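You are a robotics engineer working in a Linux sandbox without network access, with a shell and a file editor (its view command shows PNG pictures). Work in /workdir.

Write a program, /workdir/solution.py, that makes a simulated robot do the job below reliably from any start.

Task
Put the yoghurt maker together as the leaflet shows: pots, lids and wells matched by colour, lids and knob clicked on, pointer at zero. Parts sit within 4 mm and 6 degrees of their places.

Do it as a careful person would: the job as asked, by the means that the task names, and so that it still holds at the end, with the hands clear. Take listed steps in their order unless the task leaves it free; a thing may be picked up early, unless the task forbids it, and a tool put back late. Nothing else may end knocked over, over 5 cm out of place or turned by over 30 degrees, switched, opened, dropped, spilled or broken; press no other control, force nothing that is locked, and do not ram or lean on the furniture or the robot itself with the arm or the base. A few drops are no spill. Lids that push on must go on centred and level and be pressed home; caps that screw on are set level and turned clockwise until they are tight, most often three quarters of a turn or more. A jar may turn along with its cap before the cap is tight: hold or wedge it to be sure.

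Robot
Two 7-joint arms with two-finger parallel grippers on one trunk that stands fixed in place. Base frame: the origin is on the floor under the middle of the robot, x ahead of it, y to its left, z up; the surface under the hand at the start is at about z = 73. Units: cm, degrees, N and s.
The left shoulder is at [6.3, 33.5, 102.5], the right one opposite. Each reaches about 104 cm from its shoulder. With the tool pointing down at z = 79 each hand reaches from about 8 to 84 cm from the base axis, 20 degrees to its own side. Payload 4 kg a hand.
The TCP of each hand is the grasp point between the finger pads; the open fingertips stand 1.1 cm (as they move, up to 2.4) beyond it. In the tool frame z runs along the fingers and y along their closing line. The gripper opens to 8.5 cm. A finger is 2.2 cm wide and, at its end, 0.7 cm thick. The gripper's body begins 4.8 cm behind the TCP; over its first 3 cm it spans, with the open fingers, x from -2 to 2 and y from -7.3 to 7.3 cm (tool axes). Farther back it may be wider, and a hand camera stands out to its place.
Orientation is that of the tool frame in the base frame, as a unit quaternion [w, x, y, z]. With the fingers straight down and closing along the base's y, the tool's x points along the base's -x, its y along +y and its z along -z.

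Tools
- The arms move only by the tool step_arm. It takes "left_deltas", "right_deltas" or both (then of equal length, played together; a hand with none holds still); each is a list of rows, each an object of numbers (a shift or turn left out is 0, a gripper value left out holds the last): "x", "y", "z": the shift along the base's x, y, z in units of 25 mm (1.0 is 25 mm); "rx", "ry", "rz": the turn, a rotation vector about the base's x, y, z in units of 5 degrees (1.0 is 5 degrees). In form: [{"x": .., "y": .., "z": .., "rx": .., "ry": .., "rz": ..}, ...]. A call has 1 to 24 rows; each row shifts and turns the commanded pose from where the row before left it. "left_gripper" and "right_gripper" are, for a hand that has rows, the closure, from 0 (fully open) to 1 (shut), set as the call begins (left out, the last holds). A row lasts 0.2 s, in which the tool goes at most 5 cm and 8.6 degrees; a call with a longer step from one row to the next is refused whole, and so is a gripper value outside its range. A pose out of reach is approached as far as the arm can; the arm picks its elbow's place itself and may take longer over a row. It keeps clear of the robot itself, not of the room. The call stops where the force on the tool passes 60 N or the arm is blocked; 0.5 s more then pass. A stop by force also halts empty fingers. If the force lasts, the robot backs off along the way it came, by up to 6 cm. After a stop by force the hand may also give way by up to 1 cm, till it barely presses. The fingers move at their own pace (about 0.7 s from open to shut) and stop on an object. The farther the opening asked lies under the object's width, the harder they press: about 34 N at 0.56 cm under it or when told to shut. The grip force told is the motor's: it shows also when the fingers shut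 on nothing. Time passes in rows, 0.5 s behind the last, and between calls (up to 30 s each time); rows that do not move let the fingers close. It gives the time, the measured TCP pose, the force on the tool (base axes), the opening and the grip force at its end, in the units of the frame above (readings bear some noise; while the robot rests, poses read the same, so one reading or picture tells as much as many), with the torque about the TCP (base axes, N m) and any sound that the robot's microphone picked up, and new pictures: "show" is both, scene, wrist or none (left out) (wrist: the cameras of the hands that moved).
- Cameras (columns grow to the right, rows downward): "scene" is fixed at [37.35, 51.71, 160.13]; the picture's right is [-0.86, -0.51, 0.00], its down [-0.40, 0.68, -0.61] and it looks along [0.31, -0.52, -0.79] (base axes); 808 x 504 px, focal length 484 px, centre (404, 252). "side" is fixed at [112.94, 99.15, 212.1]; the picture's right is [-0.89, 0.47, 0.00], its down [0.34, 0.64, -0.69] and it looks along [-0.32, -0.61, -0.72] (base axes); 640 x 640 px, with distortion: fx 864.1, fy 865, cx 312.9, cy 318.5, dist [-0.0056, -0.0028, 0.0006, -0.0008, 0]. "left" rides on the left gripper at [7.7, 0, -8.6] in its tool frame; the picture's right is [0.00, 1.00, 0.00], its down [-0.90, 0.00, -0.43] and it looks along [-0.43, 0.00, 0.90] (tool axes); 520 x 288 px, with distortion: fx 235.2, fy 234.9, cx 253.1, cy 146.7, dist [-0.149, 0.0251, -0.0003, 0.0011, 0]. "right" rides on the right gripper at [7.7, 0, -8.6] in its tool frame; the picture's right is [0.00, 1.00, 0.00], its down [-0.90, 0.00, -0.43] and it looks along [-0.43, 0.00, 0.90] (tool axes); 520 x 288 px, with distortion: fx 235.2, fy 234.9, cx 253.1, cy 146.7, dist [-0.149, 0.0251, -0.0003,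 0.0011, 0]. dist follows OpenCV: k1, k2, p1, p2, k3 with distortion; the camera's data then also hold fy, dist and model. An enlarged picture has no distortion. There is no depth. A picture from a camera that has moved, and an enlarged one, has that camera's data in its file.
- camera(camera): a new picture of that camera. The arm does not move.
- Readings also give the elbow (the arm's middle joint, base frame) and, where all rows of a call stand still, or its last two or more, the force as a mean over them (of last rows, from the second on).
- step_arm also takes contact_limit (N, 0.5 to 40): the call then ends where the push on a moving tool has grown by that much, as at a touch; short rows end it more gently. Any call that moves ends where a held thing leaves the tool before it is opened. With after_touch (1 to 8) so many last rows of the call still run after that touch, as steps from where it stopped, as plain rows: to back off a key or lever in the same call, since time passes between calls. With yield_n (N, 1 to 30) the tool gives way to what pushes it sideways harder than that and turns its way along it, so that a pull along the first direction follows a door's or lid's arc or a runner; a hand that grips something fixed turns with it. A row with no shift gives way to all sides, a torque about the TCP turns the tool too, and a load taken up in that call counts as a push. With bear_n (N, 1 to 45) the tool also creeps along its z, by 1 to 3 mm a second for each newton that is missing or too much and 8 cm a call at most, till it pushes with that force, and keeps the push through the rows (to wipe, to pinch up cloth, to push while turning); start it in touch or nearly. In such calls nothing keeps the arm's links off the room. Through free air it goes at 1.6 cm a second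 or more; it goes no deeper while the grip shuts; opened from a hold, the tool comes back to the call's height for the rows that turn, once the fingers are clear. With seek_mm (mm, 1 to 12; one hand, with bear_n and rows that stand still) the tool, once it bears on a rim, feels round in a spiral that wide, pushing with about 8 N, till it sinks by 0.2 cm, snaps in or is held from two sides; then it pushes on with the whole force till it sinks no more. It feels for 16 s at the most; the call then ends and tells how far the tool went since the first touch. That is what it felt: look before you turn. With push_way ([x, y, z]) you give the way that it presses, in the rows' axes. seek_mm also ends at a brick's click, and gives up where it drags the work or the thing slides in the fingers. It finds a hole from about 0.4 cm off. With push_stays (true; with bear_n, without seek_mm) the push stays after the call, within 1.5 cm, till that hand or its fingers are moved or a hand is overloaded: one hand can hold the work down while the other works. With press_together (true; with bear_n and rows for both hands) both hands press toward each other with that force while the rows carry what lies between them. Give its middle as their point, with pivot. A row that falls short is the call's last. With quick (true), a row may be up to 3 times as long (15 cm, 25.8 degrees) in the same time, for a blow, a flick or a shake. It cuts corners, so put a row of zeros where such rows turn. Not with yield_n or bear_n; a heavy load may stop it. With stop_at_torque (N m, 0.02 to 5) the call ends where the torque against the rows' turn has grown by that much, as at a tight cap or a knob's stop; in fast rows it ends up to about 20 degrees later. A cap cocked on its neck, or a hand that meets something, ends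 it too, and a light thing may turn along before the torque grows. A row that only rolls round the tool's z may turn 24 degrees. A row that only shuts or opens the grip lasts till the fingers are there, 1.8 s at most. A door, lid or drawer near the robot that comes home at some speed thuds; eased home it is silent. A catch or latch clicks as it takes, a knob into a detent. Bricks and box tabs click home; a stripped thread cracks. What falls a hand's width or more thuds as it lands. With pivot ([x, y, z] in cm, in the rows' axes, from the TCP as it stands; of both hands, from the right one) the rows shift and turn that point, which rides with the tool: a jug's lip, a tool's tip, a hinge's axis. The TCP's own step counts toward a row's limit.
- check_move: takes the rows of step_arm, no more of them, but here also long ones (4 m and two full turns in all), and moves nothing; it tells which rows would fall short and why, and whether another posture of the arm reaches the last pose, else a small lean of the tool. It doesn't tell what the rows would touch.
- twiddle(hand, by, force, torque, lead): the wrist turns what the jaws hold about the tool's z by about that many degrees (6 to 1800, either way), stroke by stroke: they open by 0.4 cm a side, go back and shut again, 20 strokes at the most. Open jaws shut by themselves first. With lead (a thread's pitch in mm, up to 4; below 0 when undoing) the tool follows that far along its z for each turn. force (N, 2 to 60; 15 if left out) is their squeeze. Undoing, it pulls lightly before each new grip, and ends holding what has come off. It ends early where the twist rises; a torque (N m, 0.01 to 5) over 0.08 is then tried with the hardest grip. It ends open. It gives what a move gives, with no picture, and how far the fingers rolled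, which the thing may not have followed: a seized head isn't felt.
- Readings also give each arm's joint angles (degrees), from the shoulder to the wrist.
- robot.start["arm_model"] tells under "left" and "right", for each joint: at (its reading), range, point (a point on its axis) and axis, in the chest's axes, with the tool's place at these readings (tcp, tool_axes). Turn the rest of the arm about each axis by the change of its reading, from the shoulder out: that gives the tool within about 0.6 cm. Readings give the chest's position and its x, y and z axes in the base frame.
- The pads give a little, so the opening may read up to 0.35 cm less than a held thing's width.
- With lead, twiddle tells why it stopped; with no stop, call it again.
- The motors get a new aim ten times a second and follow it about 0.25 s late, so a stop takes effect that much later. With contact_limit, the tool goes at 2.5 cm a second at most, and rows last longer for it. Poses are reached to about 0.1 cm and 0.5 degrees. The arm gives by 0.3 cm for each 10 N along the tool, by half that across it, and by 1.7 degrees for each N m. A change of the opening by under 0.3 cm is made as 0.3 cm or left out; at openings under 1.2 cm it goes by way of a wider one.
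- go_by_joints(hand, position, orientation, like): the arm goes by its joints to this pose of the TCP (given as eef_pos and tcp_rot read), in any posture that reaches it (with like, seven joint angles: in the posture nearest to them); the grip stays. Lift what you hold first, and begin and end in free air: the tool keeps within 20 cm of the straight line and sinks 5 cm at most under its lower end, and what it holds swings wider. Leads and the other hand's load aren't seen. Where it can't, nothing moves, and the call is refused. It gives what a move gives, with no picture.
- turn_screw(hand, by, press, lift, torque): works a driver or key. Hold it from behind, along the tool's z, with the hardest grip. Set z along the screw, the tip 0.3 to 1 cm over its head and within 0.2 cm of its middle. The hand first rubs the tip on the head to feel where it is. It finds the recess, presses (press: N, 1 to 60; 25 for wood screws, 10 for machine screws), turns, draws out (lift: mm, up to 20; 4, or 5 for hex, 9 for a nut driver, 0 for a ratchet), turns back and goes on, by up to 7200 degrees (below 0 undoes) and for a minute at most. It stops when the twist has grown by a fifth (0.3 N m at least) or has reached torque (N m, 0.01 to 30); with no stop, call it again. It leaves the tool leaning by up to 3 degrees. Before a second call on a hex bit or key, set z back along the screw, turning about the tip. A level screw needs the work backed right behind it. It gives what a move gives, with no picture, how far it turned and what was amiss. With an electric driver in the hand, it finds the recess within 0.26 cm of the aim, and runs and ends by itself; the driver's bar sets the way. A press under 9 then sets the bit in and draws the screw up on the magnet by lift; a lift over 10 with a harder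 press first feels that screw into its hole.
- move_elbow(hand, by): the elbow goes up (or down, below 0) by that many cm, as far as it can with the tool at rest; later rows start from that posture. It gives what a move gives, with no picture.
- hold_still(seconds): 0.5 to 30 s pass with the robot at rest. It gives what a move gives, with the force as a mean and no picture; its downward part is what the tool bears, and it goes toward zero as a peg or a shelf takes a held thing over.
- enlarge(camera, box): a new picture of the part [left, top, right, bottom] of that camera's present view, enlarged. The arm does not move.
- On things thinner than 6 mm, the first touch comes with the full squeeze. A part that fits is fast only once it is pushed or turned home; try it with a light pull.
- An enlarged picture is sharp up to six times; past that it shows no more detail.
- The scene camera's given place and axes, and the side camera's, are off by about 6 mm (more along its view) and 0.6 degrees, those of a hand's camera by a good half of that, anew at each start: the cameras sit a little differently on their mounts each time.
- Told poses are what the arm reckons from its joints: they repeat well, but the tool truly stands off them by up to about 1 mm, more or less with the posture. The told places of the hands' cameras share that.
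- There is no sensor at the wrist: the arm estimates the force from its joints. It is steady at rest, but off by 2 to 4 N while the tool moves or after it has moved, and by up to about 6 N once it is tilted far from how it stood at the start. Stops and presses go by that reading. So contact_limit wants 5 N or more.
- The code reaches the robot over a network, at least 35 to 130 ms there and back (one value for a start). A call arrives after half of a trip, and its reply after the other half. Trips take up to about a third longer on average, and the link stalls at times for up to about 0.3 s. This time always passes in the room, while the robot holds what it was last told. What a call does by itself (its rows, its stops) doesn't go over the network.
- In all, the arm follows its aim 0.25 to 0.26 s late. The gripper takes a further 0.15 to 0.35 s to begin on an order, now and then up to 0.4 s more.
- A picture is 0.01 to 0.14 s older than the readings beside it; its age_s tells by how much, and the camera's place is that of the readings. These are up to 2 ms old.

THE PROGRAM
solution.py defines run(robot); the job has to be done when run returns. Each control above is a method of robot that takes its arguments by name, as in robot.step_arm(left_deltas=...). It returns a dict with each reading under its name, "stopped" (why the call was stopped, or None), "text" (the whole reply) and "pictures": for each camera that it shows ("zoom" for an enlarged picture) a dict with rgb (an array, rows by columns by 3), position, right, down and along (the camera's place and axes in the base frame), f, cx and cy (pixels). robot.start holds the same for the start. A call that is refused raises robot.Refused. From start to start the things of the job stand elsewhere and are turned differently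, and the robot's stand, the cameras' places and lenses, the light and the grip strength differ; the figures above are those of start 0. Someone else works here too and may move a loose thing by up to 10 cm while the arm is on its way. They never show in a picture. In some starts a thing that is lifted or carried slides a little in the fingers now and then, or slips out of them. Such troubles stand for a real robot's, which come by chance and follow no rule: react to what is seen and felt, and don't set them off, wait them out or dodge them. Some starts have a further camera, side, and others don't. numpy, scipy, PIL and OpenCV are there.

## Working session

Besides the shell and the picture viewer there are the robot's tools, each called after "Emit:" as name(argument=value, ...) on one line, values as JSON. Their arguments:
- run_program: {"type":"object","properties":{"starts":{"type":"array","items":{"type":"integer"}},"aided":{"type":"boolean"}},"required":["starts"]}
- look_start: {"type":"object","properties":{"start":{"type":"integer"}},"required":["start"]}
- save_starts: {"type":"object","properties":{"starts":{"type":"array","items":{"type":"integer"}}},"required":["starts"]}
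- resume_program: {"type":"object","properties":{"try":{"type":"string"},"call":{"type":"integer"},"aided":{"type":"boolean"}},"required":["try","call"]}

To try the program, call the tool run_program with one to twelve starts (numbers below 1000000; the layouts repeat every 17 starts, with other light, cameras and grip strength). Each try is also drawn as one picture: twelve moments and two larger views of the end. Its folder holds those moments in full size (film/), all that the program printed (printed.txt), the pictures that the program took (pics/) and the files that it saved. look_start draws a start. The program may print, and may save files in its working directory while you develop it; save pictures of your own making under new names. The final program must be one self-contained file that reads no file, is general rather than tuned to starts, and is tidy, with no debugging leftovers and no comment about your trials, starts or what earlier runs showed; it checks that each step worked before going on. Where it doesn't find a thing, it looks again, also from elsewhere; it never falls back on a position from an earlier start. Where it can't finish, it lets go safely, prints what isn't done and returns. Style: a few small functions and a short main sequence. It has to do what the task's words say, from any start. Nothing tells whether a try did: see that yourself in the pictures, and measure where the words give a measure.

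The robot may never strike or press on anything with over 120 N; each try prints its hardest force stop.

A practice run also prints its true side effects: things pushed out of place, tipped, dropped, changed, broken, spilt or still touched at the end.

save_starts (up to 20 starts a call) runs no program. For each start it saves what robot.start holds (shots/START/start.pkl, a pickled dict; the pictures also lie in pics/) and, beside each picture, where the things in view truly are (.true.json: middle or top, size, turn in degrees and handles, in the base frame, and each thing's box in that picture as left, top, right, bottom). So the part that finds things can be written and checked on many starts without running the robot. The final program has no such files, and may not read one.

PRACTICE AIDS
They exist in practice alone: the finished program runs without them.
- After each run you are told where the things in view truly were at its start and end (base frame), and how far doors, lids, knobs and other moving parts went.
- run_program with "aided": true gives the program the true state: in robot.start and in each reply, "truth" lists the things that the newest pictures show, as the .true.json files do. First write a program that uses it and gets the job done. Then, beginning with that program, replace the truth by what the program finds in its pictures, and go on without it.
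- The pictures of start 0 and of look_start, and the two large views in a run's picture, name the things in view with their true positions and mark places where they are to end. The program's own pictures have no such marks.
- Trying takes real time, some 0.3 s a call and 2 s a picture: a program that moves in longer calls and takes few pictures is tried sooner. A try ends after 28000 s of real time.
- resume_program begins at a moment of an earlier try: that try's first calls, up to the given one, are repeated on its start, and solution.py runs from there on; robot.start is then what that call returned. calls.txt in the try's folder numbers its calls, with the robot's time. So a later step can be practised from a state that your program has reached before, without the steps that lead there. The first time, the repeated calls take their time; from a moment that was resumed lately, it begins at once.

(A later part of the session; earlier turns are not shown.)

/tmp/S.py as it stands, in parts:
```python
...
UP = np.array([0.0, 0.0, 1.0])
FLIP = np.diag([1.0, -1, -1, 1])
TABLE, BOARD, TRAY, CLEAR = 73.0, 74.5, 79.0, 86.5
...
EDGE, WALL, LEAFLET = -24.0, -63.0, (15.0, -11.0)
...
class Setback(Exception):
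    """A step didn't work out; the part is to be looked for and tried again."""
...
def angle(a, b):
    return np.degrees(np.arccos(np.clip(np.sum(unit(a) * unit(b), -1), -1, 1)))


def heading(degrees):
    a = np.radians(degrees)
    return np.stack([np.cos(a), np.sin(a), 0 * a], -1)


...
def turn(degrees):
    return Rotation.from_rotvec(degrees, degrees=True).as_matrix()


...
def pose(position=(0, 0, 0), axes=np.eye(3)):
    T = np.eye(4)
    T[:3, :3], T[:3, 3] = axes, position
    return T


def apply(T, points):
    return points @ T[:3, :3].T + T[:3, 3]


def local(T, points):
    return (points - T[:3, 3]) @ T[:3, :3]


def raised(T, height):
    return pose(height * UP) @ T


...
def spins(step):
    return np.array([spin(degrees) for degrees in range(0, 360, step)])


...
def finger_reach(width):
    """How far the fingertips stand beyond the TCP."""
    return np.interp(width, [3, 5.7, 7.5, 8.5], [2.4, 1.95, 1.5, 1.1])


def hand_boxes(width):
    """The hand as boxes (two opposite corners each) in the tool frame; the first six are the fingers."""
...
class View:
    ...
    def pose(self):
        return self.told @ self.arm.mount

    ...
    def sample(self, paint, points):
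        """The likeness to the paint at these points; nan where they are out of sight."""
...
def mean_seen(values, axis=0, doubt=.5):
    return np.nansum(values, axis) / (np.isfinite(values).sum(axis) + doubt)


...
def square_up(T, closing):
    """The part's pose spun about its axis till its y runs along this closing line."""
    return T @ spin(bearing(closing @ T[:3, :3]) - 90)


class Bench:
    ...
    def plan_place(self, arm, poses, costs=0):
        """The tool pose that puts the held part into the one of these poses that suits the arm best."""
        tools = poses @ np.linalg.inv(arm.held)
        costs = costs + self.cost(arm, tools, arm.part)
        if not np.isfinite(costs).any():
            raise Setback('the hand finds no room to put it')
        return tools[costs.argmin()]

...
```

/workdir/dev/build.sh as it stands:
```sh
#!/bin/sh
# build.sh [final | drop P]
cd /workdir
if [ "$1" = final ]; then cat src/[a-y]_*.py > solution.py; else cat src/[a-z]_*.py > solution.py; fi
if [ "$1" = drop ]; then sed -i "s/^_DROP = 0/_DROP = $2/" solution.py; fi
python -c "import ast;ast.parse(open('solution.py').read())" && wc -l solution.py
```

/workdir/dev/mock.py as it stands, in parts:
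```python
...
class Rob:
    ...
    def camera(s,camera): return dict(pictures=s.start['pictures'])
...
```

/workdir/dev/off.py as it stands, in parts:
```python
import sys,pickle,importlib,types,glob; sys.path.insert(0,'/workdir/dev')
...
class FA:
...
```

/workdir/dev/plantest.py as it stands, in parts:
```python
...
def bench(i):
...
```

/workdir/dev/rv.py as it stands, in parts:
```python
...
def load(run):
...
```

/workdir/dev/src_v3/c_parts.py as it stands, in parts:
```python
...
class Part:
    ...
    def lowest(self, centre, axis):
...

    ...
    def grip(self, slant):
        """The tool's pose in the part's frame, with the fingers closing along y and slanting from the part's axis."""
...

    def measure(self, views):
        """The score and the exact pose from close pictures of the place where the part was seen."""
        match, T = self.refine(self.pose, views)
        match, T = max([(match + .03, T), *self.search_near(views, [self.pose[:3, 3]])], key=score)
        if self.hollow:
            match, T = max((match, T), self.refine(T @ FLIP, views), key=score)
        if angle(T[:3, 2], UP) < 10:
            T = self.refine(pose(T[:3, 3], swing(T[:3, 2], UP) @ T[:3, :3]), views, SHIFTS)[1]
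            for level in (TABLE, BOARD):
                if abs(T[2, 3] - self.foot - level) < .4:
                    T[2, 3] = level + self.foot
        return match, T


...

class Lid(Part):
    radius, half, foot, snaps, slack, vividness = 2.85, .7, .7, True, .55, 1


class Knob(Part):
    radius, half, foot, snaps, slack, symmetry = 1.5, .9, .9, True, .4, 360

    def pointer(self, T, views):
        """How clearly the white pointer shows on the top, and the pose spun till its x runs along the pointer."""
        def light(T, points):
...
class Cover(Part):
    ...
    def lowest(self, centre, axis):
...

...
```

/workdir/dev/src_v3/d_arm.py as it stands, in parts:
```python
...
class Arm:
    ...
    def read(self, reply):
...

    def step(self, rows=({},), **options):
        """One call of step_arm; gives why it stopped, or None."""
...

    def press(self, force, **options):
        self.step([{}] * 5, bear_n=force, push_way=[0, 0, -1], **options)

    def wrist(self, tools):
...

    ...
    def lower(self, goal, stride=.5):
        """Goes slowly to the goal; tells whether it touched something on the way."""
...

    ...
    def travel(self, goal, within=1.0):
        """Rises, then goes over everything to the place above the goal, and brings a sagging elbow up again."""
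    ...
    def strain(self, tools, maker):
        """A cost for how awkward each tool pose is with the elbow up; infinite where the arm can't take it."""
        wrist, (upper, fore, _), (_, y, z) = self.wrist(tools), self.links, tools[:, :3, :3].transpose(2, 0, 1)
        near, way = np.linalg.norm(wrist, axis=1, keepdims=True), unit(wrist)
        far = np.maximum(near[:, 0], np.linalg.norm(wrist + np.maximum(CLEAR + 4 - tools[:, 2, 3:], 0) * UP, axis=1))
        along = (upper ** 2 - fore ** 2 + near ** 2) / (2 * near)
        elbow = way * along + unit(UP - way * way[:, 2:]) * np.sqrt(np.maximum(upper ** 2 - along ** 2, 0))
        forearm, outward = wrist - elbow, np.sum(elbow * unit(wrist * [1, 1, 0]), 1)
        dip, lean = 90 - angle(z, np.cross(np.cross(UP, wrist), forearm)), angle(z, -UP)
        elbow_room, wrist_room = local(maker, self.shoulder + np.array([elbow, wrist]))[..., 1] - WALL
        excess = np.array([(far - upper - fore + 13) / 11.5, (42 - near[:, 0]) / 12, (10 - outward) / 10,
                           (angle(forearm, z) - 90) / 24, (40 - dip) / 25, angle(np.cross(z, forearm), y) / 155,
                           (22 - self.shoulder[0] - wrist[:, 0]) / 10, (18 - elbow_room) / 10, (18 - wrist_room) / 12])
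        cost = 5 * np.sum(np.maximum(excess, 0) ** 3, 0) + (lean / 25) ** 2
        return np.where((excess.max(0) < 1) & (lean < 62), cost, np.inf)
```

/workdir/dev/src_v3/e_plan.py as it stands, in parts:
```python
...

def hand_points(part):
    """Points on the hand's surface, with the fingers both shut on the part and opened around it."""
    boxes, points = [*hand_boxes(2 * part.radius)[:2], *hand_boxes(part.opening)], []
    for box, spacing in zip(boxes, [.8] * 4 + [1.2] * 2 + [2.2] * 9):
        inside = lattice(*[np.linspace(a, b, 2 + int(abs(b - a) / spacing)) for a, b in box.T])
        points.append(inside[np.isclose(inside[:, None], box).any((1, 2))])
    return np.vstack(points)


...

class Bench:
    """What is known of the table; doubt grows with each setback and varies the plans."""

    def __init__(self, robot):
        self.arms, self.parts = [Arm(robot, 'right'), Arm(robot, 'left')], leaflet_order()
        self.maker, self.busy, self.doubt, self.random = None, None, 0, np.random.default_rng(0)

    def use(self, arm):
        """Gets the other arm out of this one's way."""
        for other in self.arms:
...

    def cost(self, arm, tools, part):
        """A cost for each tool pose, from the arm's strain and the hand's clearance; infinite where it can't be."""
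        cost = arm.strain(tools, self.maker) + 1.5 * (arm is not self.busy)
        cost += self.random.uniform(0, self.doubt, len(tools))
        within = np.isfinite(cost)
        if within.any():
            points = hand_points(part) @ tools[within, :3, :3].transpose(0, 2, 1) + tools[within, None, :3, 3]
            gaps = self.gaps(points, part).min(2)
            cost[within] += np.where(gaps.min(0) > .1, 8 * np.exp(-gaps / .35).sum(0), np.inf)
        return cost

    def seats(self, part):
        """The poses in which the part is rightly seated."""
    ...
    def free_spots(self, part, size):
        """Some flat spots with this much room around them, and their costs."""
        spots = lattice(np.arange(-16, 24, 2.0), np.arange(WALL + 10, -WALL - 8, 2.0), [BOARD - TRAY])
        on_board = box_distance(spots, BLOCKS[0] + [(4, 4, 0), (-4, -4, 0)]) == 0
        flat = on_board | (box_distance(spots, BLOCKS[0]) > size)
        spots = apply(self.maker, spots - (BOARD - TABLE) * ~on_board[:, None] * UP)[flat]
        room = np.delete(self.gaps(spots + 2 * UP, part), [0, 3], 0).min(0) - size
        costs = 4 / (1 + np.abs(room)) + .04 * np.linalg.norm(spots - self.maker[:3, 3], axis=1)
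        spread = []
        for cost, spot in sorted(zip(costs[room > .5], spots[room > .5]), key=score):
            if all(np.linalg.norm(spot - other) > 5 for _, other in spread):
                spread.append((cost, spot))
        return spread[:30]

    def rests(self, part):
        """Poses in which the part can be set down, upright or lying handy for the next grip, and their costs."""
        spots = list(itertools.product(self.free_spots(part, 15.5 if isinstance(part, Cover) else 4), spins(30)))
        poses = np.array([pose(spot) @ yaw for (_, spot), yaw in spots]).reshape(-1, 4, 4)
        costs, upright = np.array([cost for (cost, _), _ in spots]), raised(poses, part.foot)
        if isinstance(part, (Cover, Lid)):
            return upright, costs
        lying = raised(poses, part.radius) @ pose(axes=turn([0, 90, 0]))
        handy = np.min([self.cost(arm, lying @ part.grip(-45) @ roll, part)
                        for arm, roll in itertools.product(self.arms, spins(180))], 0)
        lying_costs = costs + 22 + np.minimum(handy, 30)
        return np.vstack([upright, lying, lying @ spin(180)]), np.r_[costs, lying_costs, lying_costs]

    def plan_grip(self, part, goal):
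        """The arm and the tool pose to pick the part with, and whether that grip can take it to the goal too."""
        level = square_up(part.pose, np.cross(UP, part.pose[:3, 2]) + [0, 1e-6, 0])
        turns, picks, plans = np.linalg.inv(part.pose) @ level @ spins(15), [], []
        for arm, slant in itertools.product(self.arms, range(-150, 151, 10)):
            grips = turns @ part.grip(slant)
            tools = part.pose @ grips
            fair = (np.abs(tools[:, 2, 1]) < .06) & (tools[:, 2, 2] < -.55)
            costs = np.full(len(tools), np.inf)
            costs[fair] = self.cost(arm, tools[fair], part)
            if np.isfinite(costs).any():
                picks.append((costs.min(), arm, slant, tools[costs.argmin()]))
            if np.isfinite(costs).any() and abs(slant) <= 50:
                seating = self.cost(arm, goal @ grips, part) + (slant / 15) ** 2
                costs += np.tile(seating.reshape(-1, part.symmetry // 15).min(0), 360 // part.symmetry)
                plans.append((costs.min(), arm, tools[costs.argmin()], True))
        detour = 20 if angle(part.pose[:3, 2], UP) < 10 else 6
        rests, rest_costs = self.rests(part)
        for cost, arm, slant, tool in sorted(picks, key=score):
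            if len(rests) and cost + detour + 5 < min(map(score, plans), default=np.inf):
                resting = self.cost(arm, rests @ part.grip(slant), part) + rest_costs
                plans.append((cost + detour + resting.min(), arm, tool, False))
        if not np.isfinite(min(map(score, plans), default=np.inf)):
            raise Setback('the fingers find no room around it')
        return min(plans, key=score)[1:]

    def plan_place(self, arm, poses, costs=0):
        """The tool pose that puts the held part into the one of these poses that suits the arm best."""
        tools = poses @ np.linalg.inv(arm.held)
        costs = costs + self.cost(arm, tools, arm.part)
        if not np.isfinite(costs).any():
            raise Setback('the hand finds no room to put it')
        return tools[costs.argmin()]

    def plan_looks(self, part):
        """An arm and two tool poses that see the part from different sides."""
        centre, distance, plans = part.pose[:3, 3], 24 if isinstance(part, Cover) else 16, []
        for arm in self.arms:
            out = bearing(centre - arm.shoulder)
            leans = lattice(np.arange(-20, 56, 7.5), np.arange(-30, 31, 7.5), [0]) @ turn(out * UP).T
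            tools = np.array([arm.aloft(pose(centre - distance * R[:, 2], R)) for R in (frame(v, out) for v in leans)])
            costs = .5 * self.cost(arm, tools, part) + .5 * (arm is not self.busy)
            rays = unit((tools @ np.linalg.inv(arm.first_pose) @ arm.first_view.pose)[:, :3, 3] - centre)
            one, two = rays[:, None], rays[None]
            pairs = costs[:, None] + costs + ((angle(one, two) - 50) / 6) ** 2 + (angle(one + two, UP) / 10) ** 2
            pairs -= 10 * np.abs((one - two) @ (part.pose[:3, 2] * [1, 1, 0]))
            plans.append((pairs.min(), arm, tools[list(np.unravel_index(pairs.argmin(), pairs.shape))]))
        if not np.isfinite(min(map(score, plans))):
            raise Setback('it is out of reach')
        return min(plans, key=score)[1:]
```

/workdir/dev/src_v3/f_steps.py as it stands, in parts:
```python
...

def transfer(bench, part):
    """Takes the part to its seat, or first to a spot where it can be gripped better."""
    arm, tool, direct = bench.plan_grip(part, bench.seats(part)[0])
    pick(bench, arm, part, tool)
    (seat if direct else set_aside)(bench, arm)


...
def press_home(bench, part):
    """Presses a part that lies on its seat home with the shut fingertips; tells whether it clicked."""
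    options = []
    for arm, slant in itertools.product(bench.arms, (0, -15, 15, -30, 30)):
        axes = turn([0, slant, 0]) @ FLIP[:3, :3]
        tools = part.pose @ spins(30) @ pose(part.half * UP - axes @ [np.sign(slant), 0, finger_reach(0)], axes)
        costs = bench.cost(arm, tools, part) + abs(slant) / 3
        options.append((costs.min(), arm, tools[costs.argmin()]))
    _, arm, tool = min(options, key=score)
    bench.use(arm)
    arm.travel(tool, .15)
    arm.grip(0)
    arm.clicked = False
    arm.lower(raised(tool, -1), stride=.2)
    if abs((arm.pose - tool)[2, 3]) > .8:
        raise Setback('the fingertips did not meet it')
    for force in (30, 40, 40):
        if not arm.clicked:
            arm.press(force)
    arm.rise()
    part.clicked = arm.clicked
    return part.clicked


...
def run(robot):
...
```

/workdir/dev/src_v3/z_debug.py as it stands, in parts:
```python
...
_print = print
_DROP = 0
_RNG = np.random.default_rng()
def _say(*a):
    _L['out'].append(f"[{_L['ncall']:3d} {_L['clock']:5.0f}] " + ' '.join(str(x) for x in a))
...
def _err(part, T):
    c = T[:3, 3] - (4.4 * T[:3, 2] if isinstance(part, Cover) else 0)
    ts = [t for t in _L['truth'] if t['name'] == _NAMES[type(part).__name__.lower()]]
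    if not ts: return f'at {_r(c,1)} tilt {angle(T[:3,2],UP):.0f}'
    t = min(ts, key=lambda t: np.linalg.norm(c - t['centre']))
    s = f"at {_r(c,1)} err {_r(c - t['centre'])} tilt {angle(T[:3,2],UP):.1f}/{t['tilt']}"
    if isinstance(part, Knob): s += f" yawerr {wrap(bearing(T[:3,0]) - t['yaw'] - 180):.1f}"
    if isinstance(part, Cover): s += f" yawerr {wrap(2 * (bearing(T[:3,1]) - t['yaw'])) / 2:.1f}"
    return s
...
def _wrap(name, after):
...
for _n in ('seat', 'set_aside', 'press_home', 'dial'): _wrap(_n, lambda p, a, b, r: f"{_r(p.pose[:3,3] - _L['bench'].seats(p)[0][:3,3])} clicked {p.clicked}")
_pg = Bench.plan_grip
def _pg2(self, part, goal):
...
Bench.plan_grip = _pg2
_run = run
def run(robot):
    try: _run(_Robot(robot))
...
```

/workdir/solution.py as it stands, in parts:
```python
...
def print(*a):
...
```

View /tmp/m.png

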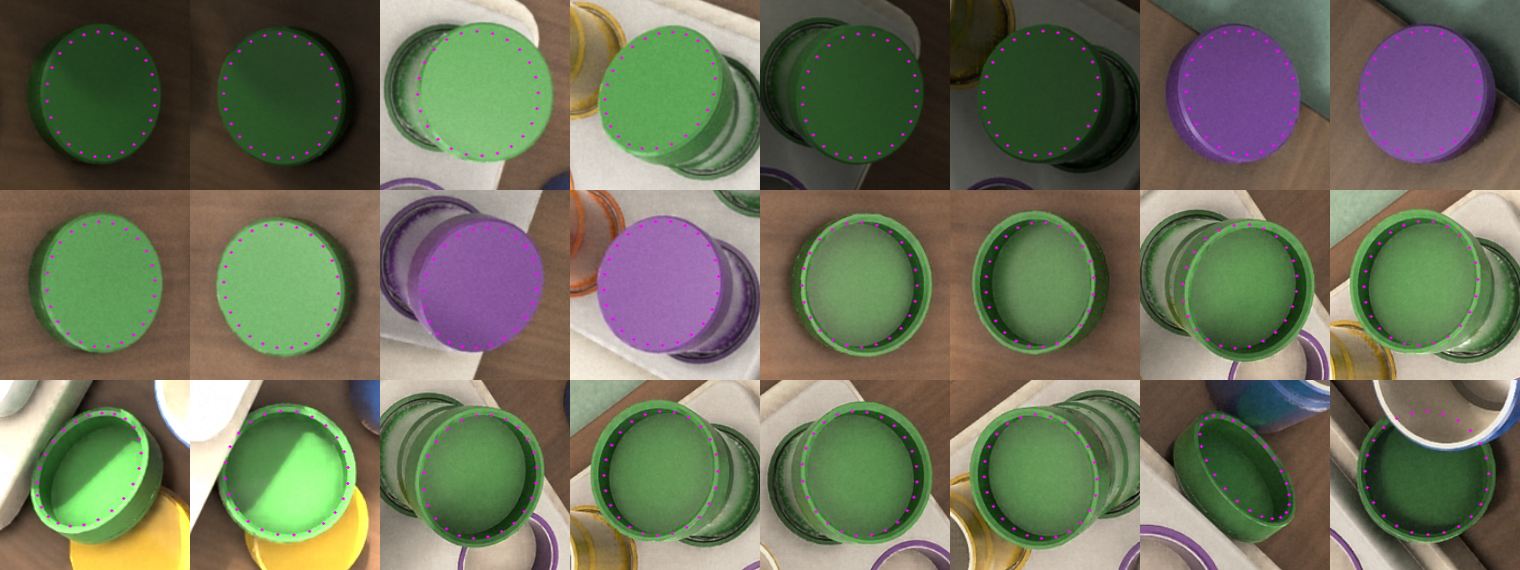

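```bash
cd /workdir && ls dev; head -30 runs/023*/solution.py | head -5; tail -32 runs/023*/solution.py | cut -c1-220; python - <<'E'
import pickle
s=pickle.load(open('/workdir/shots/0/start.pkl','rb')); print(s.keys()); print(s['arm_model']['right'])
s=pickle.load(open('/workdir/shots/5/start.pkl','rb')); print(s['arm_model']['right'])
E
```

```text
base.py
build.sh
collect.py
cross.py
data.py
exp_lib.py
fk.py
geo.py
lastv.py
lg.py
lidface.py
lidset.py
mock.py
mont.py
mv.py
off.py
per.py
pix.pkl
pix.py
plantest.py
plantest2.py
rv.py
scores.py
src_v1
src_v2
src_v3
survtest.py
survtest2.py
t1.py
t2.py
truth.pkl
viz.py
"""Puts the yoghurt maker together: pots and lids row by row, then the timer knob, then the clear cover.

Lengths are cm and angles degrees. A pose is a 4 x 4 matrix in the robot's base frame. A part's own z runs from its
foot to its top, and the knob's own x runs along its pointer. The maker's own frame lies in the middle of its tray.
"""
            advance(bench, part)
        except (Setback, robot.Refused) as reason:
            print(f'{part.name}: {reason}; looking again')
            lost, bench.doubt = True, bench.doubt + 1
            recover(bench)
    for arm in bench.arms:
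        arm.move(arm.home)
    missing = [part.name for part in bench.parts if not part.done]
    print('Not done: ' + ', '.join(missing) if missing else 'The yoghurt maker is put together.')

def run(robot):
    robot.start['pictures'] = {h: robot.camera(camera=h)['pictures'][h] for h in ('left', 'right')}
    if 'arm_model' not in robot.start: robot.start['arm_model'] = MODEL
    arm = Arm(robot, 'right')
    def tell(tag):
        r = robot.camera(camera='right')
        print(tag, arm.pose[:3, 3].round(2), arm.width, [(t['name'][-3:], t['centre']) for t in r['truth'] if abs(t['centre'][0] - 57.4) < 1 and abs(t['centre'][1] - 13.6) < 1], arm.clicked)
    old = arm.read
    def read(r):
        old(r); print('    ', r['right_contact_force'], [l for l in r['text'].splitlines() if l.startswith('heard')])
    arm.read = read
    tell('start')
    lid = Lid('red', np.eye(4)); R = arm.pose[:3, :3]
    tool = pose([57.35, 13.65, 85.3], R)
    arm.settle(raised(tool, 3)); arm.settle(tool); arm.grip(0); tell('gripped')
    arm.move(raised(tool, 1), .3); tell('lifted')
    arm.move(tool, .2); arm.grip(7.1); tell('released'); arm.move(raised(tool, 4)); arm.grip(0)
    arm.lower(raised(tool, 0), .2); tell('touch')
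    for f in (12, 20, 30, 40):
        arm.press(f); tell(f)
    arm.move(raised(tool, 6)); tell('end')
MODEL={'left': {'at': [8.92, 17.7, -25.1, 82.0, 7.47, 81.96, 145.95], 'range': [[-175.0, 175.0], [-126.0, 126.0], [-175.0, 175.0], [2.0, 145.0], [-175.0, 175.0], [-117.0, 117.0], [-175.0, 175.0]], 'point': [[6.0, 33.0, -
dict_keys(['stopped', 'text', 'clock', 'left_eef_pos', 'left_tcp_rot', 'left_contact_force', 'left_ft_torque', 'left_grip_width', 'left_gripper_force', 'left_joint angles', 'left_elbow', 'right_eef_pos', 'right_tcp_rot', 'right_contact_force', 'right_ft_torque', 'right_grip_width', 'right_gripper_force', 'right_joint angles', 'right_elbow', 'chest position', 'chest axes', 'pictures', 'arm_model'])
{'at': [27.3, 24.99, 66.02, 84.75, -22.78, 84.91, -141.27], 'range': [[-175.0, 175.0], [-126.0, 126.0], [-175.0, 175.0], [2.0, 145.0], [-175.0, 175.0], [-117.0, 117.0], [-175.0, 175.0]], 'point': [[6.0, -33.0, -12.84], [6.25, -33.48, 0.0], [14.44, -29.97, 19.07], [22.68, -25.42, 37.89], [39.24, -37.92, 35.81], [47.49, -44.5, 34.88], [47.51, -44.5, 18.13]], 'axis': [[0.0, 0.0, 1.0], [-0.4586, 0.8886, 0.0], [-0.3754, -0.1938, -0.9064], [0.5495, 0.741, -0.386], [-0.7777, 0.6225, 0.088], [0.6249, 0.7807, -0.0003], [-0.0003, 0.0007, 1.0]], 'slides': [False, False, False, False, False, False, False], 'tcp': [47.51, -44.51, 3.93], 'tool_axes': [[-1.0, -0.001, -0.0003], [-0.001, 1.0, -0.0007], [0.0003, -0.0007, -1.0]]}
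{'at': [-36.6, 31.61, -76.15, 82.61, 30.61, 89.1, 142.23], 'range': [[-175.0, 175.0], [-126.0, 126.0], [-175.0, 175.0], [2.0, 145.0], [-175.0, 175.0], [-117.0, 117.0], [-175.0, 175.0]], 'point': [[6.0, -33.0, -12.84], [5.68, -33.43, 0.0], [14.15, -40.52, 17.92], [22.67, -46.66, 36.16], [38.82, -33.46, 36.17], [47.18, -26.96, 36.01], [47.18, -26.94, 19.27]], 'axis': [[0.0, 0.0, 1.0], [0.5962, 0.8028, 0.0], [-0.4208, 0.3125, -0.8516], [-0.5211, 0.6851, 0.509], [-0.7905, -0.6123, 0.0149], [-0.6124, 0.7906, -0.0003], [-0.0009, -0.0003, 1.0]], 'slides': [False, False, False, False, False, False, False], 'tcp': [47.2, -26.93, 5.06], 'tool_axes': [[-1.0, 0.0001, -0.0009], [0.0001, 1.0, 0.0003], [0.0009, 0.0003, -1.0]]}
```

```bash
cd /workdir && python - <<'E'
import re
def sub(f,a,b):
    s=open(f).read(); assert s.count(a)==1,(f,a,s.count(a)); open(f,'w').write(s.replace(a,b))
c='src/c_parts.py'
sub(c,'''class Lid(Part):
    radius, half, foot, snaps, slack, vividness = 2.85, .7, .7, True, .55, 1


class Knob(Part):
    radius, half, foot, snaps, slack, symmetry = 1.5, .9, .9, True, .4, 360

    def pointer(self, T, views):
''','''class Cap(Part):
    """A flat part that clicks on; only its faces tell which way up it is."""
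    snaps = True

    def measure(self, views):
        match, T = super().measure(views)
        return match, max(self.face(T, views), self.face(T @ FLIP, views), key=score)[1]


class Lid(Cap):
    radius, half, foot, slack, vividness = 2.85, .7, .7, .55, 1

    def face(self, T, views):
        """How clearly the hollow shows at the foot, and the pose."""
        views = [view for view in views if angle(local(T, view.pose[:3, 3]), -UP) < 76]
        if not views:
            return .1, T
        spokes = heading(np.arange(0, 360, 10.0))[:, None] * np.linspace(1.2, 2.55, 14)[:, None] - self.half * UP
        light = np.array([view.sample('any', apply(T, spokes)).sum(-1) for view in views])
        steps = np.nan_to_num(np.abs(light[..., 2:] - light[..., :-2]) / mean_seen(light, None))
        return np.median(steps.max(-1)), T


class Knob(Cap):
    radius, half, foot, slack, symmetry = 1.5, .9, .9, .4, 360

    def face(self, T, views):
''')
sub(c,'''
    def measure(self, views):
        match, T = super().measure(views)
        return match, max(self.pointer(T, views), self.pointer(T @ FLIP, views), key=score)[1]
''','')
d='src/d_arm.py'
sub(d,'''        excess = np.array([(far - upper - fore + 13) / 11.5, (42 - near[:, 0]) / 12, (10 - outward) / 10,
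                           (angle(forearm, z) - 90) / 24, (40 - dip) / 25, angle(np.cross(z, forearm), y) / 155,
                           (22 - self.shoulder[0] - wrist[:, 0]) / 10, (18 - elbow_room) / 10, (18 - wrist_room) / 12])
''','''        hand, other_hand = np.array([tools[:, :2, 3], (self.shoulder + wrist)[:, :2]]), self.home[:2, 3] * [1, -1]
        excess = np.array([(far - upper - fore + 13) / 11.5, (42 - near[:, 0]) / 12, (10 - outward) / 10,
                           (angle(forearm, z) - 90) / 24, (40 - dip) / 25, angle(np.cross(z, forearm), y) / 155,
                           (22 - hand[1, :, 0]) / 10, (18 - elbow_room) / 10, (18 - wrist_room) / 12,
                           (32 - np.linalg.norm(hand - other_hand, axis=2).min(0)) / 12])
''')
sub(d,'''    def press(self, force, **options):
        self.step([{}] * 5, bear_n=force, push_way=[0, 0, -1], **options)
''','''    def press(self, force, rows=[{}] * 5, **options):
        self.step(rows, bear_n=force, push_way=[0, 0, -1], **options)
''')
e='src/e_plan.py'
sub(e,'''def hand_points(part):
    """Points on the hand's surface, with the fingers both shut on the part and opened around it."""
    boxes, points = [*hand_boxes(2 * part.radius)[:2], *hand_boxes(part.opening)], []
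''','''def hand_points(shut, opened):
    """Points on the hand's surface, with the fingers at both of these widths."""
    boxes, points = [*hand_boxes(shut)[:2], *hand_boxes(opened)], []
''')
sub(e,'''    def cost(self, arm, tools, part):
''','''    def room(self, points, but):
        """How far the points are from whatever stands on the table, and from its near edge."""
        gaps = np.delete(self.gaps(points, but), [0, 3], 0)
        return np.minimum(gaps.min(0), local(self.maker, points)[..., 0] - EDGE)

    def cost(self, arm, tools, part, gripping=True):
''')
sub(e,'''            points = hand_points(part) @ tools[within, :3, :3].transpose(0, 2, 1) + tools[within, None, :3, 3]
''','''            points = hand_points(2 * part.radius * gripping, part.opening * gripping)
            points = points @ tools[within, :3, :3].transpose(0, 2, 1) + tools[within, None, :3, 3]
''')
sub(e,'''        room = np.delete(self.gaps(spots + 2 * UP, part), [0, 3], 0).min(0) - size
''','''        room = self.room(spots + 2 * UP, part) - size
''')
sub(e,"if isinstance(part, (Cover, Lid)):","if isinstance(part, Cover):")
sub(e,'''    def plan_looks(self, part):
''','''    def plan_touch(self, part, spot):
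        """The arm and the tool pose that set the shut fingertips on this spot of the part."""
        plans = []
        for arm, slant in itertools.product(self.arms, (0, -15, 15, -30, 30)):
            axes = turn([0, slant, 0]) @ FLIP[:3, :3]
            tools = pose(spot) @ spins(30) @ pose(-axes @ [np.sign(slant), 0, finger_reach(0)], axes)
            costs = self.cost(arm, tools, part, gripping=False) + abs(slant) / 3
            plans.append((costs.min(), arm, tools[costs.argmin()]))
        return cheapest(plans, 'the fingertips do not get at it')

    def plan_looks(self, part):
''')
sub(e,'''        if not np.isfinite(min(map(score, plans), default=np.inf)):
            raise Setback('the fingers find no room around it')
        return min(plans, key=score)[1:]
''','''        return cheapest(plans, 'the fingers find no room around it')
''')
sub(e,'''        if not np.isfinite(min(map(score, plans))):
            raise Setback('it is out of reach')
        return min(plans, key=score)[1:]
''','''        return cheapest(plans, 'it is out of reach')
''')
sub(e,'''        costs = costs + self.cost(arm, tools, arm.part)
        if not np.isfinite(costs).any():
            raise Setback('the hand finds no room to put it')
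        return tools[costs.argmin()]
''','''        costs = costs + self.cost(arm, tools, arm.part)
        return cheapest(list(zip(costs, tools)), 'the hand finds no room to put it')[0]
''')
sub(e,'''class Bench:
''','''def cheapest(plans, trouble):
    """The plan with the least cost, which comes first in each."""
    if not np.isfinite(min(map(score, plans), default=np.inf)):
        raise Setback(trouble)
    return min(plans, key=score)[1:]


class Bench:
''')
f='src/f_steps.py'
sub(f,'''def transfer(bench, part):
    """Takes the part to its seat, or first to a spot where it can be gripped better."""
    arm, tool, direct = bench.plan_grip(part, bench.seats(part)[0])
''','''def touch(bench, part, spot, depth):
    """Lowers the shut fingertips on the spot, or this far past it; gives the arm and how far it went past."""
    arm, tool = bench.plan_touch(part, spot)
    bench.use(arm)
    arm.travel(tool, .15)
    arm.grip(0)
    arm.lower(raised(tool, -depth), stride=.2)
    return arm, (tool - arm.pose)[2, 3]


def drag(bench, part):
    """Drags the part with the fingertips toward the side with the most room."""
    centre, ways = part.pose[:3, 3], heading(np.arange(0, 360, 15))
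    paths = centre * [1, 1, 0] + (BOARD + .5) * UP + ways[:, None] * np.arange(1, 7)[:, None]
    room = np.minimum(bench.room(paths, part), 5) - .1 * np.linalg.norm(paths - bench.maker[:3, 3], axis=2)
    way, rise = ways[room.sum(1).argmax()], centre[2] - part.lowest(centre, part.pose[:3, 2])
    arm, _ = touch(bench, part, centre - .5 * part.radius * way + rise * UP, 1 + rise)
    arm.press(6, [{'x': .1 * float(way[0]), 'y': .1 * float(way[1])}] * 18, yield_n=12)
    arm.rise()


def transfer(bench, part):
    """Takes the part to its seat, or first to a spot where it can be gripped better."""
    try:
        arm, tool, direct = bench.plan_grip(part, bench.seats(part)[0])
    except Setback:
        drag(bench, part)
        raise
''')
s=open(f).read()
a=s.index("    options = []\n    for arm, slant in itertools.product(bench.arms, (0, -15"); b=s.index("        raise Setback('the fingertips did not meet it')")
s=s[:a]+'''    arm, past = touch(bench, part, apply(part.pose, part.half * UP), 1)
    arm.clicked = False
    if abs(past) > .8:
'''+s[b:]
open(f,'w').write(s)
z='src/z_debug.py'
sub(z,"_pg = Bench.plan_grip","_wrap('drag', lambda p, a, b, r: '')\n_pg = Bench.plan_grip")
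sub(z,'''def run(robot):
    try: _run''','''def run(robot):
    if 'arm_model' not in robot.start:
        robot.start['pictures'] = {h: robot.camera(camera=h)['pictures'][h] for h in ('left', 'right')}; robot.start['arm_model'] = _MODEL
    try: _run''')
import pickle
m=pickle.load(open('shots/0/start.pkl','rb'))['arm_model']
open(z,'a').write('_MODEL = '+repr({h:{k:m[h][k] for k in('point','tcp','axis')} for h in m})+'\n')
E
awk 'length>120' src/[a-y]*; dev/build.sh; cat dev/plantest.py dev/plantest2.py
```

```text
1207 solution.py
import sys,time; sys.path.insert(0,'/workdir/dev')
from off import *
from multiprocessing import Pool
class R: pass
AX={(0,'yellow pot'):(0,-1,0),(11,'yellow pot'):(0,-1,0),(8,'green pot'):(1,-.14,0),(8,'purple pot'):(1,0,0),(15,'red pot'):(1,0,0),(5,'green pot'):(.26,0,.97),(13,'green pot'):(.34,0,.94),(16,'red pot'):(.33,0,.95),(10,'purple lid'):(0,-.45,.89),(4,'knob'):(-.67,0,.74)}
for j in (7,8,13,14): AX[(j,'knob')]=(-1,0,0)
def bench(i):
    r=R(); r.start=pickle.load(open(f'/workdir/shots/{i}/start.pkl','rb')); b=Bench(r); TT=TRUTH[i]
    b.maker=pose(np.array(TT[('base',None)]['centre'])+[2.3,0,2.3]); b.busy=b.arms[0]
    for p in b.parts:
        kind=type(p).__name__.lower(); k=(kind,p.paint if p.paint in PAINTS else None); t=TT[k]
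        p.pose=pose(tcentre(i,k),swing(UP,unit(np.array(AX.get((i,p.name),UP),float)))@turn(UP*(t['yaw']+(180 if kind=='knob' else 90))))
    return b
def go(i):
    b=bench(i); s=f'{i}:'
    t0=time.process_time()
    for p in b.parts:
        for n in range(4):
            b.busy=b.plan_looks(p)[0]
            try: arm,tool,direct=b.plan_grip(p,b.seats(p)[0])
            except Setback as e: s+=f' {p.name} FAIL;'; break
            b.busy=arm
            c1=b.cost(arm,tool[None],p)[0]; arm.part=p; arm.held=np.linalg.inv(tool)@p.pose
            if direct: t2=b.plan_place(arm,b.seats(p))
            else:
                rests,costs=b.rests(p); t2=b.plan_place(arm,rests@np.linalg.inv(square_up(arm.held,np.eye(3)[1]))@arm.held,costs)
            T=t2@arm.held; c2=b.cost(arm,t2[None],p)[0]; arm.part=None
            a1,a2=angle(tool[:3,2],-UP),angle(t2[:3,2],-UP)
            if a1>21 or a2>21 or c1+c2>14 or not direct: s+=f' {p.name} {arm.name[0]} {a1:.0f}/{a2:.0f} c{c1:.0f}/{c2:.0f}'+('' if direct else f' ASIDE{T[:3,3].round(0).tolist()} ax{T[:3,2].round(1).tolist()}')+';'
            p.pose=T
            if direct: break
        p.pose=b.seats(p)[0]; p.done=True
    print(s,'%.0fs'%(time.process_time()-t0),flush=True)
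if __name__=='__main__': Pool(2).map(go,[int(a) for a in sys.argv[1:]] or range(17))
import sys; sys.path.insert(0,'/workdir/dev')
from plantest import *
def go2(seed):
    rng=np.random.default_rng(seed); i=seed%17; b=bench(i); k=rng.choice([0,1,2,6,7,8,12]); p=b.parts[k]
    for q in b.parts[:k]: q.pose=b.seats(q)[0]; q.done=True
    start=p.pose[:3,3]
    while True:
        t=rng.uniform(); c=start*(1-t)+b.maker[:3,3]*t+rng.normal(0,6,3)*[1,1,0]; l=local(b.maker,c)
        on=box_distance(l*[1,1,0]-10*UP,BLOCKS[0]); c[2]=(BOARD if on==0 else TABLE)+p.radius
        if 0<on<p.half+1 or l[0]<EDGE+4: continue
        g=np.delete(b.gaps(c[None],p),[0,3],0).min()
        if g>np.hypot(p.radius,p.half)*.9: break
    p.pose=pose(c)@spin(rng.uniform(0,360))@pose(axes=turn([0,90,0])); s=f'{seed} L{i} {p.name} {l[:2].round(0)} ax{p.pose[:2,2].round(1)}:'; t0=time.process_time()
    for n in range(6):
        try:
            b.busy=b.plan_looks(p)[0]; arm,tool,direct=b.plan_grip(p,b.seats(p)[0])
        except Setback as e: s+=' FAIL'; break
        b.busy=arm; c1=b.cost(arm,tool[None],p)[0]; arm.part=p; arm.held=np.linalg.inv(tool)@p.pose
        if direct: t2=b.plan_place(arm,b.seats(p))
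        else:
            rests,costs=b.rests(p); t2=b.plan_place(arm,rests@np.linalg.inv(square_up(arm.held,np.eye(3)[1]))@arm.held,costs)
        c2=b.cost(arm,t2[None],p)[0]; arm.part=None; p.pose=t2@arm.held
        s+=f" {arm.name[0]}{angle(tool[:3,2],-UP):.0f}/{angle(t2[:3,2],-UP):.0f} c{c1:.0f}/{c2:.0f}"+('D' if direct else 'U' if p.pose[2,2]>.9 else 'L')
        if direct: break
    else: s+=' LOOP'
    print(s,'%.0fs'%(time.process_time()-t0),flush=True)
if __name__=='__main__': Pool(2).map(go2,range(int(sys.argv[1]),int(sys.argv[2])),1)
```

```bash
cd /workdir/dev && cat > plantest3.py <<'E'
import sys; sys.path.insert(0,'/workdir/dev')
from plantest import *
def go2(seed):
    rng=np.random.default_rng(seed); i=seed%17; b=bench(i); k=rng.choice([3,4,5,9,10,11]); p=b.parts[k]
    for q in b.parts[:k]: q.pose=b.seats(q)[0]; q.done=True
    p.pose=p.pose@FLIP; s=f'{seed} L{i} {p.name} {p.pose[:2,3].round(0)}:'; t0=time.process_time()
    for n in range(6):
        try:
            b.busy=b.plan_looks(p)[0]; arm,tool,direct=b.plan_grip(p,b.seats(p)[0])
        except Setback as e: s+=' FAIL'; break
        b.busy=arm; c1=b.cost(arm,tool[None],p)[0]; arm.part=p; arm.held=np.linalg.inv(tool)@p.pose
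        if direct: t2=b.plan_place(arm,b.seats(p))
        else:
            rests,costs=b.rests(p); t2=b.plan_place(arm,rests@np.linalg.inv(square_up(arm.held,np.eye(3)[1]))@arm.held,costs)
        c2=b.cost(arm,t2[None],p)[0]; arm.part=None; p.pose=t2@arm.held
        s+=f" {arm.name[0]}{angle(tool[:3,2],-UP):.0f}/{angle(t2[:3,2],-UP):.0f} c{c1:.0f}/{c2:.0f}"+('D' if direct else 'U' if p.pose[2,2]>.9 else 'L')
        if direct: break
    else: s+=' LOOP'
    print(s,'%.0fs'%(time.process_time()-t0),flush=True)
if __name__=='__main__': Pool(2).map(go2,range(int(sys.argv[1]),int(sys.argv[2])),1)
E
export OMP_NUM_THREADS=1; python plantest.py | cut -c1-420; python plantest3.py 0 24
```

```text
0: yellow pot r 0/0 c5/2 ASIDE[52.0, -62.0, 76.0] ax[0.9, 0.5, 0.0]; yellow pot r 40/50 c6/7 ASIDE[70.0, -58.0, 76.0] ax[0.0, 0.0, 1.0]; 9s
3: 10s
1: 9s
4: knob r 12/30 c3/5 ASIDE[57.0, -22.0, 75.0] ax[0.0, -0.0, 1.0]; 10s
2: 7s
5: green pot r 25/40 c3/5; red pot r 30/30 c3/4; 9s
6: 9s
9: 8s
10: red pot r 30/30 c2/7; 5s
7: knob l 0/0 c5/3 ASIDE[46.0, -14.0, 76.0] ax[-0.9, -0.5, 0.0]; knob l 40/50 c9/8 ASIDE[46.0, -14.0, 75.0] ax[0.0, 0.0, 1.0]; 14s
11: yellow pot r 0/0 c2/3 ASIDE[41.0, -52.0, 76.0] ax[0.9, 0.5, 0.0]; yellow pot r 50/40 c6/6; 9s
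12: 7s
8: green pot r 10/10 c5/13 ASIDE[44.0, -48.0, 76.0] ax[0.9, 0.5, 0.0]; green pot r 50/40 c6/5; purple pot r 10/10 c3/4 ASIDE[46.0, -18.0, 77.0] ax[-0.5, 0.9, 0.0]; purple pot r 50/40 c6/5 ASIDE[80.0, -24.0, 76.0] ax[-0.0, -0.0, 1.0]; knob r 40/50 c14/7 ASIDE[46.0, -20.0, 75.0] ax[0.0, -0.0, 1.0]; 11s
13: green pot r 10/30 c7/4; knob r 40/50 c15/7 ASIDE[46.0, -20.0, 75.0] ax[0.0, -0.0, 1.0]; 9s
15: red pot r 10/10 c2/3 ASIDE[61.0, -18.0, 77.0] ax[0.0, 1.0, 0.0]; red pot r 40/50 c8/7 ASIDE[71.0, -12.0, 76.0] ax[0.0, 0.0, 1.0]; 8s
16: 7s
14: knob l 0/0 c6/3 ASIDE[49.0, 34.0, 76.0] ax[-0.0, -1.0, 0.0]; knob l 40/50 c6/12 ASIDE[49.0, 28.0, 75.0] ax[0.0, -0.0, 1.0]; 12s
1 L1 red lid [50. 24.]: l40/50 c18/12L r40/50 c7/8U l0/0 c5/4D 4s
0 L0 blue lid [68. 10.]: r30/60 c10/11L r40/50 c4/11U r10/10 c4/5D 4s
3 L3 orange lid [62. 25.]: l40/50 c11/8L r40/50 c3/11U r0/0 c3/4D 4s
2 L2 blue lid [53. 10.]: r30/60 c10/11L r40/50 c9/7U r10/10 c4/5D 6s
4 L4 orange lid [75. 26.]: r40/50 c12/4L r50/40 c5/8U r10/10 c4/5D 3s
5 L5 orange lid [72. 30.]: l30/60 c8/15L r40/50 c9/8U r10/10 c5/5D 2s
7 L7 blue lid [58. 25.]: FAIL 0s
6 L6 red lid [44. 25.]: l40/50 c10/14L r40/50 c6/8U l0/0 c5/4D 2s
9 L9 red lid [44. 10.]: l30/60 c5/10L l50/40 c5/9D 1s
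8 L8 orange lid [67. 30.]: l50/40 c9/5L r40/50 c5/7U r0/0 c4/5D 3s
11 L11 green lid [ 42. -28.]: r40/50 c6/14L l50/40 c4/9D 1s
10 L10 orange lid [78. 33.]: l40/50 c12/5L l40/50 c6/12U l0/0 c3/5D 2s
13 L13 blue lid [58. 25.]: FAIL 0s
14 L14 green lid [ 53. -23.]: r50/40 c14/3L r40/50 c4/11U r10/10 c4/5D 2s
12 L12 purple lid [ 52. -42.]: r50/40 c7/6L r40/50 c6/7U r0/0 c4/4D 3s
15 L15 blue lid [53. 30.]: l40/50 c7/9L l40/50 c6/8U l10/10 c4/5D 3s
16 L16 purple lid [ 42. -37.]: r50/40 c7/6L r40/50 c6/7U r10/10 c4/5D 3s
17 L0 orange lid [77. 10.]: r40/50 c12/4L r40/50 c4/11U r0/0 c4/5D 3s
18 L1 blue lid [58. 25.]: l30/60 c8/14L r40/50 c3/11U r10/10 c4/5D 2s
20 L3 blue lid [53. 25.]: l40/50 c7/11L r40/50 c3/11U r0/0 c3/5D 3s
19 L2 purple lid [ 42. -46.]: r50/40 c7/6L r40/50 c6/7U r10/10 c4/5D 3s
21 L4 yellow lid [ 46. -14.]: r50/40 c7/7L r50/40 c5/8D 2s
22 L5 orange lid [72. 30.]: l30/60 c8/15L r40/50 c9/8U r10/10 c5/5D 3s
23 L6 green lid [ 42. -23.]: r40/50 c6/9L l50/40 c14/7D 1s
```

```bash
cd /workdir && python - <<'E'
z='src/z_debug.py'; s=open(z).read()
s=s.replace("_DROP = 0\n","_DROP = 0\n_STOP = None\n")
s=s.replace("_run = run\n","""_adv = advance
def advance(bench, part):
    _adv(bench, part)
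    if part.done and part.name == _STOP: raise RuntimeError('stop')
_run = run
""")
open(z,'w').write(s)
b='dev/build.sh'; s=open(b).read()
s=s.replace('python -c','if [ "$1" = stop ]; then sed -i "s/^_STOP = None/_STOP = \'$2\'/" solution.py; fi\npython -c')
open(b,'w').write(s)
E
dev/build.sh stop 'green lid'; for s in 39 45 49 50; do grep -A1 "DROP green lid" runs/024_start$s/log.txt | cut -c1-100; done; sed -n 168,173p runs/024_start39/calls.txt; head -3 runs/024_start39/calls.txt
```

```text
1212 solution.py
[170   309] DROP green lid [61.27, -5.37, 89.07] 0
[170   314] seat green lid RAISED Setback('it slipped out of the fingers') best 0.00
[161   298] DROP green lid [55.06, -10.18, 88.89] 0
[161   302] seat green lid RAISED Setback('it slipped out of the fingers') best 0.00
[254   482] DROP green lid [46.91, -10.46, 88.91] 1
[254   485] seat green lid RAISED Setback('it slipped out of the fingers') best 0.00
[168   296] DROP green lid [53.97, -6.98, 89.02] 0
[168   300] seat green lid RAISED Setback('it slipped out of the fingers') best 0.00
168 303.7 s enlarge
169 306.0 s step_arm
170 307.7 s step_arm
171 309.4 s step_arm
172 311.1 s step_arm
173 312.4 s step_arm
1 5.4 s step_arm
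2 6.2 s step_arm
3 11.5 s step_arm
```

Emit:
resume_program(try="024_start50", call=171, aided=true)

```text
start 50: the program ran to its end; ended at 299 s after 0 calls; force stops 0; side effects: none; picture: runs/026_start50/film.png
truly, at the start (base frame, cm): yoghurt pot middle [69.8, -27.7, 77.0], turned -127.0 degrees; yoghurt pot middle [51.5, -31.5, 77.9], turned -90.0 degrees; yoghurt pot middle [60.9, -18.1, 77.9], turned 140.0 degrees; yoghurt pot middle [51.5, -14.5, 77.9], turned -90.0 degrees; yoghurt pot middle [51.5, -23.0, 77.9], turned -90.0 degrees; yoghurt pot middle [61.7, -37.4, 77.9], turned 15.0 degrees; clear cover middle [50.1, 47.2, 79.7], turned 38.0 degrees; pot lid middle [44.8, 27.0, 75.2], turned 99.0 degrees; pot lid middle [41.5, -14.5, 75.2], turned -90.0 degrees; pot lid middle [41.5, -23.0, 75.2], turned -90.0 degrees; pot lid middle [53.3, 24.7, 75.2], turned -90.0 degrees; pot lid middle [63.9, 26.8, 75.2], turned -125.0 degrees; pot lid middle [42.5, -36.7, 75.2], turned -160.0 degrees; timer knob middle [34.6, 21.9, 75.4], turned 85.0 degrees; yoghurt maker base middle [51.1, 5.5, 76.7], turned -90.0 degrees; yoghurt maker board middle [50.0, 5.5, 73.7], turned -90.0 degrees
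truly, at the end (base frame, cm): yoghurt pot middle [57.4, 13.5, 80.5], turned -68.0 degrees; yoghurt pot middle [57.4, 5.5, 80.5], turned -89.0 degrees; yoghurt pot middle [57.4, -2.5, 80.5], turned 155.0 degrees; yoghurt pot middle [51.5, -14.5, 77.9], turned -90.0 degrees; yoghurt pot middle [51.5, -23.0, 77.9], turned -90.0 degrees; yoghurt pot middle [61.7, -37.4, 77.9], turned 15.0 degrees; clear cover middle [50.1, 47.2, 79.7], turned 38.0 degrees; pot lid middle [44.8, 27.0, 75.2], turned 99.0 degrees; pot lid middle [41.5, -14.5, 75.2], turned -90.0 degrees; pot lid middle [49.7, -9.4, 76.7], turned 77.0 degrees; pot lid middle [53.3, 24.7, 75.2], turned -90.0 degrees; pot lid middle [63.9, 26.8, 75.2], turned -125.0 degrees; pot lid middle [42.5, -36.7, 75.2], turned -160.0 degrees; timer knob middle [34.6, 21.9, 75.4], turned 85.0 degrees; yoghurt maker base middle [51.1, 5.5, 76.7], turned -90.0 degrees; yoghurt maker board middle [50.0, 5.5, 73.7], turned -90.0 degrees
ections.Counter(), True
                          ~~~~~^^^^^^^
  File "solution.py", line 1155, in _binit2
    _binit(self, robot); _L['bench'] = self
    ~~~~~~^^^^^^^^^^^^^
  File "solution.py", line 706, in __init__
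    self.arms, self.parts = [Arm(robot, 'right'), Arm(robot, 'left')], leaflet_order()
                             ~~~^^^^^^^^^^^^^^^^
  File "solution.py", line 565, in __init__
    self.first_pose, self.first_view = self.pose, View(self, robot.start['pictures'][name])
                                                             ~~~~~~~~~~~~~~~~~~~~~~~^^^^^^
KeyError: 'right'
```

```bash
cd /workdir && python - <<'E'
z='src/z_debug.py'; s=open(z).read()
s=s.replace("    if 'arm_model' not in robot.start:\n","    if 'right' not in robot.start.get('pictures', {}):\n").replace("; robot.start['arm_model'] = _MODEL","")
s=s[:s.index('_MODEL = ')]
open(z,'w').write(s)
E
dev/build.sh stop 'green lid'
```

```text
1211 solution.py
```

Emit:
resume_program(try="024_start50", call=171, aided=true)

```text
start 50: the program ran to its end; ended at 848 s after 333 calls; force stops 0; side effects: none; picture: runs/027_start50/film.png
truly, at the start (base frame, cm): yoghurt pot middle [69.8, -27.7, 77.0], turned -127.0 degrees; yoghurt pot middle [51.5, -31.5, 77.9], turned -90.0 degrees; yoghurt pot middle [60.9, -18.1, 77.9], turned 140.0 degrees; yoghurt pot middle [51.5, -14.5, 77.9], turned -90.0 degrees; yoghurt pot middle [51.5, -23.0, 77.9], turned -90.0 degrees; yoghurt pot middle [61.7, -37.4, 77.9], turned 15.0 degrees; clear cover middle [50.1, 47.2, 79.7], turned 38.0 degrees; pot lid middle [44.8, 27.0, 75.2], turned 99.0 degrees; pot lid middle [41.5, -14.5, 75.2], turned -90.0 degrees; pot lid middle [41.5, -23.0, 75.2], turned -90.0 degrees; pot lid middle [53.3, 24.7, 75.2], turned -90.0 degrees; pot lid middle [63.9, 26.8, 75.2], turned -125.0 degrees; pot lid middle [42.5, -36.7, 75.2], turned -160.0 degrees; timer knob middle [34.6, 21.9, 75.4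], turned 85.0 degrees; yoghurt maker base middle [51.1, 5.5, 76.7], turned -90.0 degrees; yoghurt maker board middle [50.0, 5.5, 73.7], turned -90.0 degrees
truly, at the end (base frame, cm): yoghurt pot middle [57.4, 13.5, 80.5], turned -68.0 degrees; yoghurt pot middle [57.4, 5.5, 80.5], turned -89.0 degrees; yoghurt pot middle [57.4, -2.5, 80.5], turned 155.0 degrees; yoghurt pot middle [51.5, -14.5, 77.9], turned -90.0 degrees; yoghurt pot middle [51.5, -23.0, 77.9], turned -90.0 degrees; yoghurt pot middle [61.7, -37.4, 77.9], turned 15.0 degrees; clear cover middle [50.5, 46.1, 79.7], turned 40.0 degrees; pot lid middle [44.8, 27.0, 75.2], turned 99.0 degrees; pot lid middle [41.5, -14.5, 75.2], turned -90.0 degrees; pot lid middle [44.0, 54.1, 75.8], turned -88.0 degrees; pot lid middle [53.3, 24.7, 75.2], turned -90.0 degrees; pot lid middle [63.9, 26.8, 75.2], turned -125.0 degrees; pot lid middle [42.5, -36.7, 75.2], turned -160.0 degrees; timer knob middle [34.6, 21.9, 75.4], turned 85.0 degrees; yoghurt maker base middle [51.1, 5.5, 76.7], turned -90.0 degrees; yoghurt maker board middle [50.0, 5.5, 73.7], turned -90.0 degrees
green lid: the spot is not free; looking again
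green lid: it is not where it was; looking again
green lid: it is not in sight; looking again
green lid: it is not in sight; looking again
green lid: it is not in sight; looking again
green lid: it is not in sight; looking again
green lid: it is not in sight; looking again
green lid: it is not in sight; looking again
green lid: it is not in sight; looking again
green lid: it is not in sight; looking again
pect
    raise Setback('it is not in sight')
<run_path>.Setback: it is not in sight

During handling of the above exception, another exception occurred:

Traceback (most recent call last):
  File "solution.py", line 1205, in run
    try: _run(_Robot(robot))
         ~~~~^^^^^^^^^^^^^^^
  File "solution.py", line 1085, in run
    print(f'{part.name}: {reason}; looking again')
    ~~~~~^^^^^^^^^^^^^^^^^^^^^^^^^^^^^^^^^^^^^^^^^
  File "solution.py", line 1110, in print
    elif _L['n'] > 9: raise RuntimeError('too many')
                      ^^^^^^^^^^^^^^^^^^^^^^^^^^^^^^
RuntimeError: too many
```

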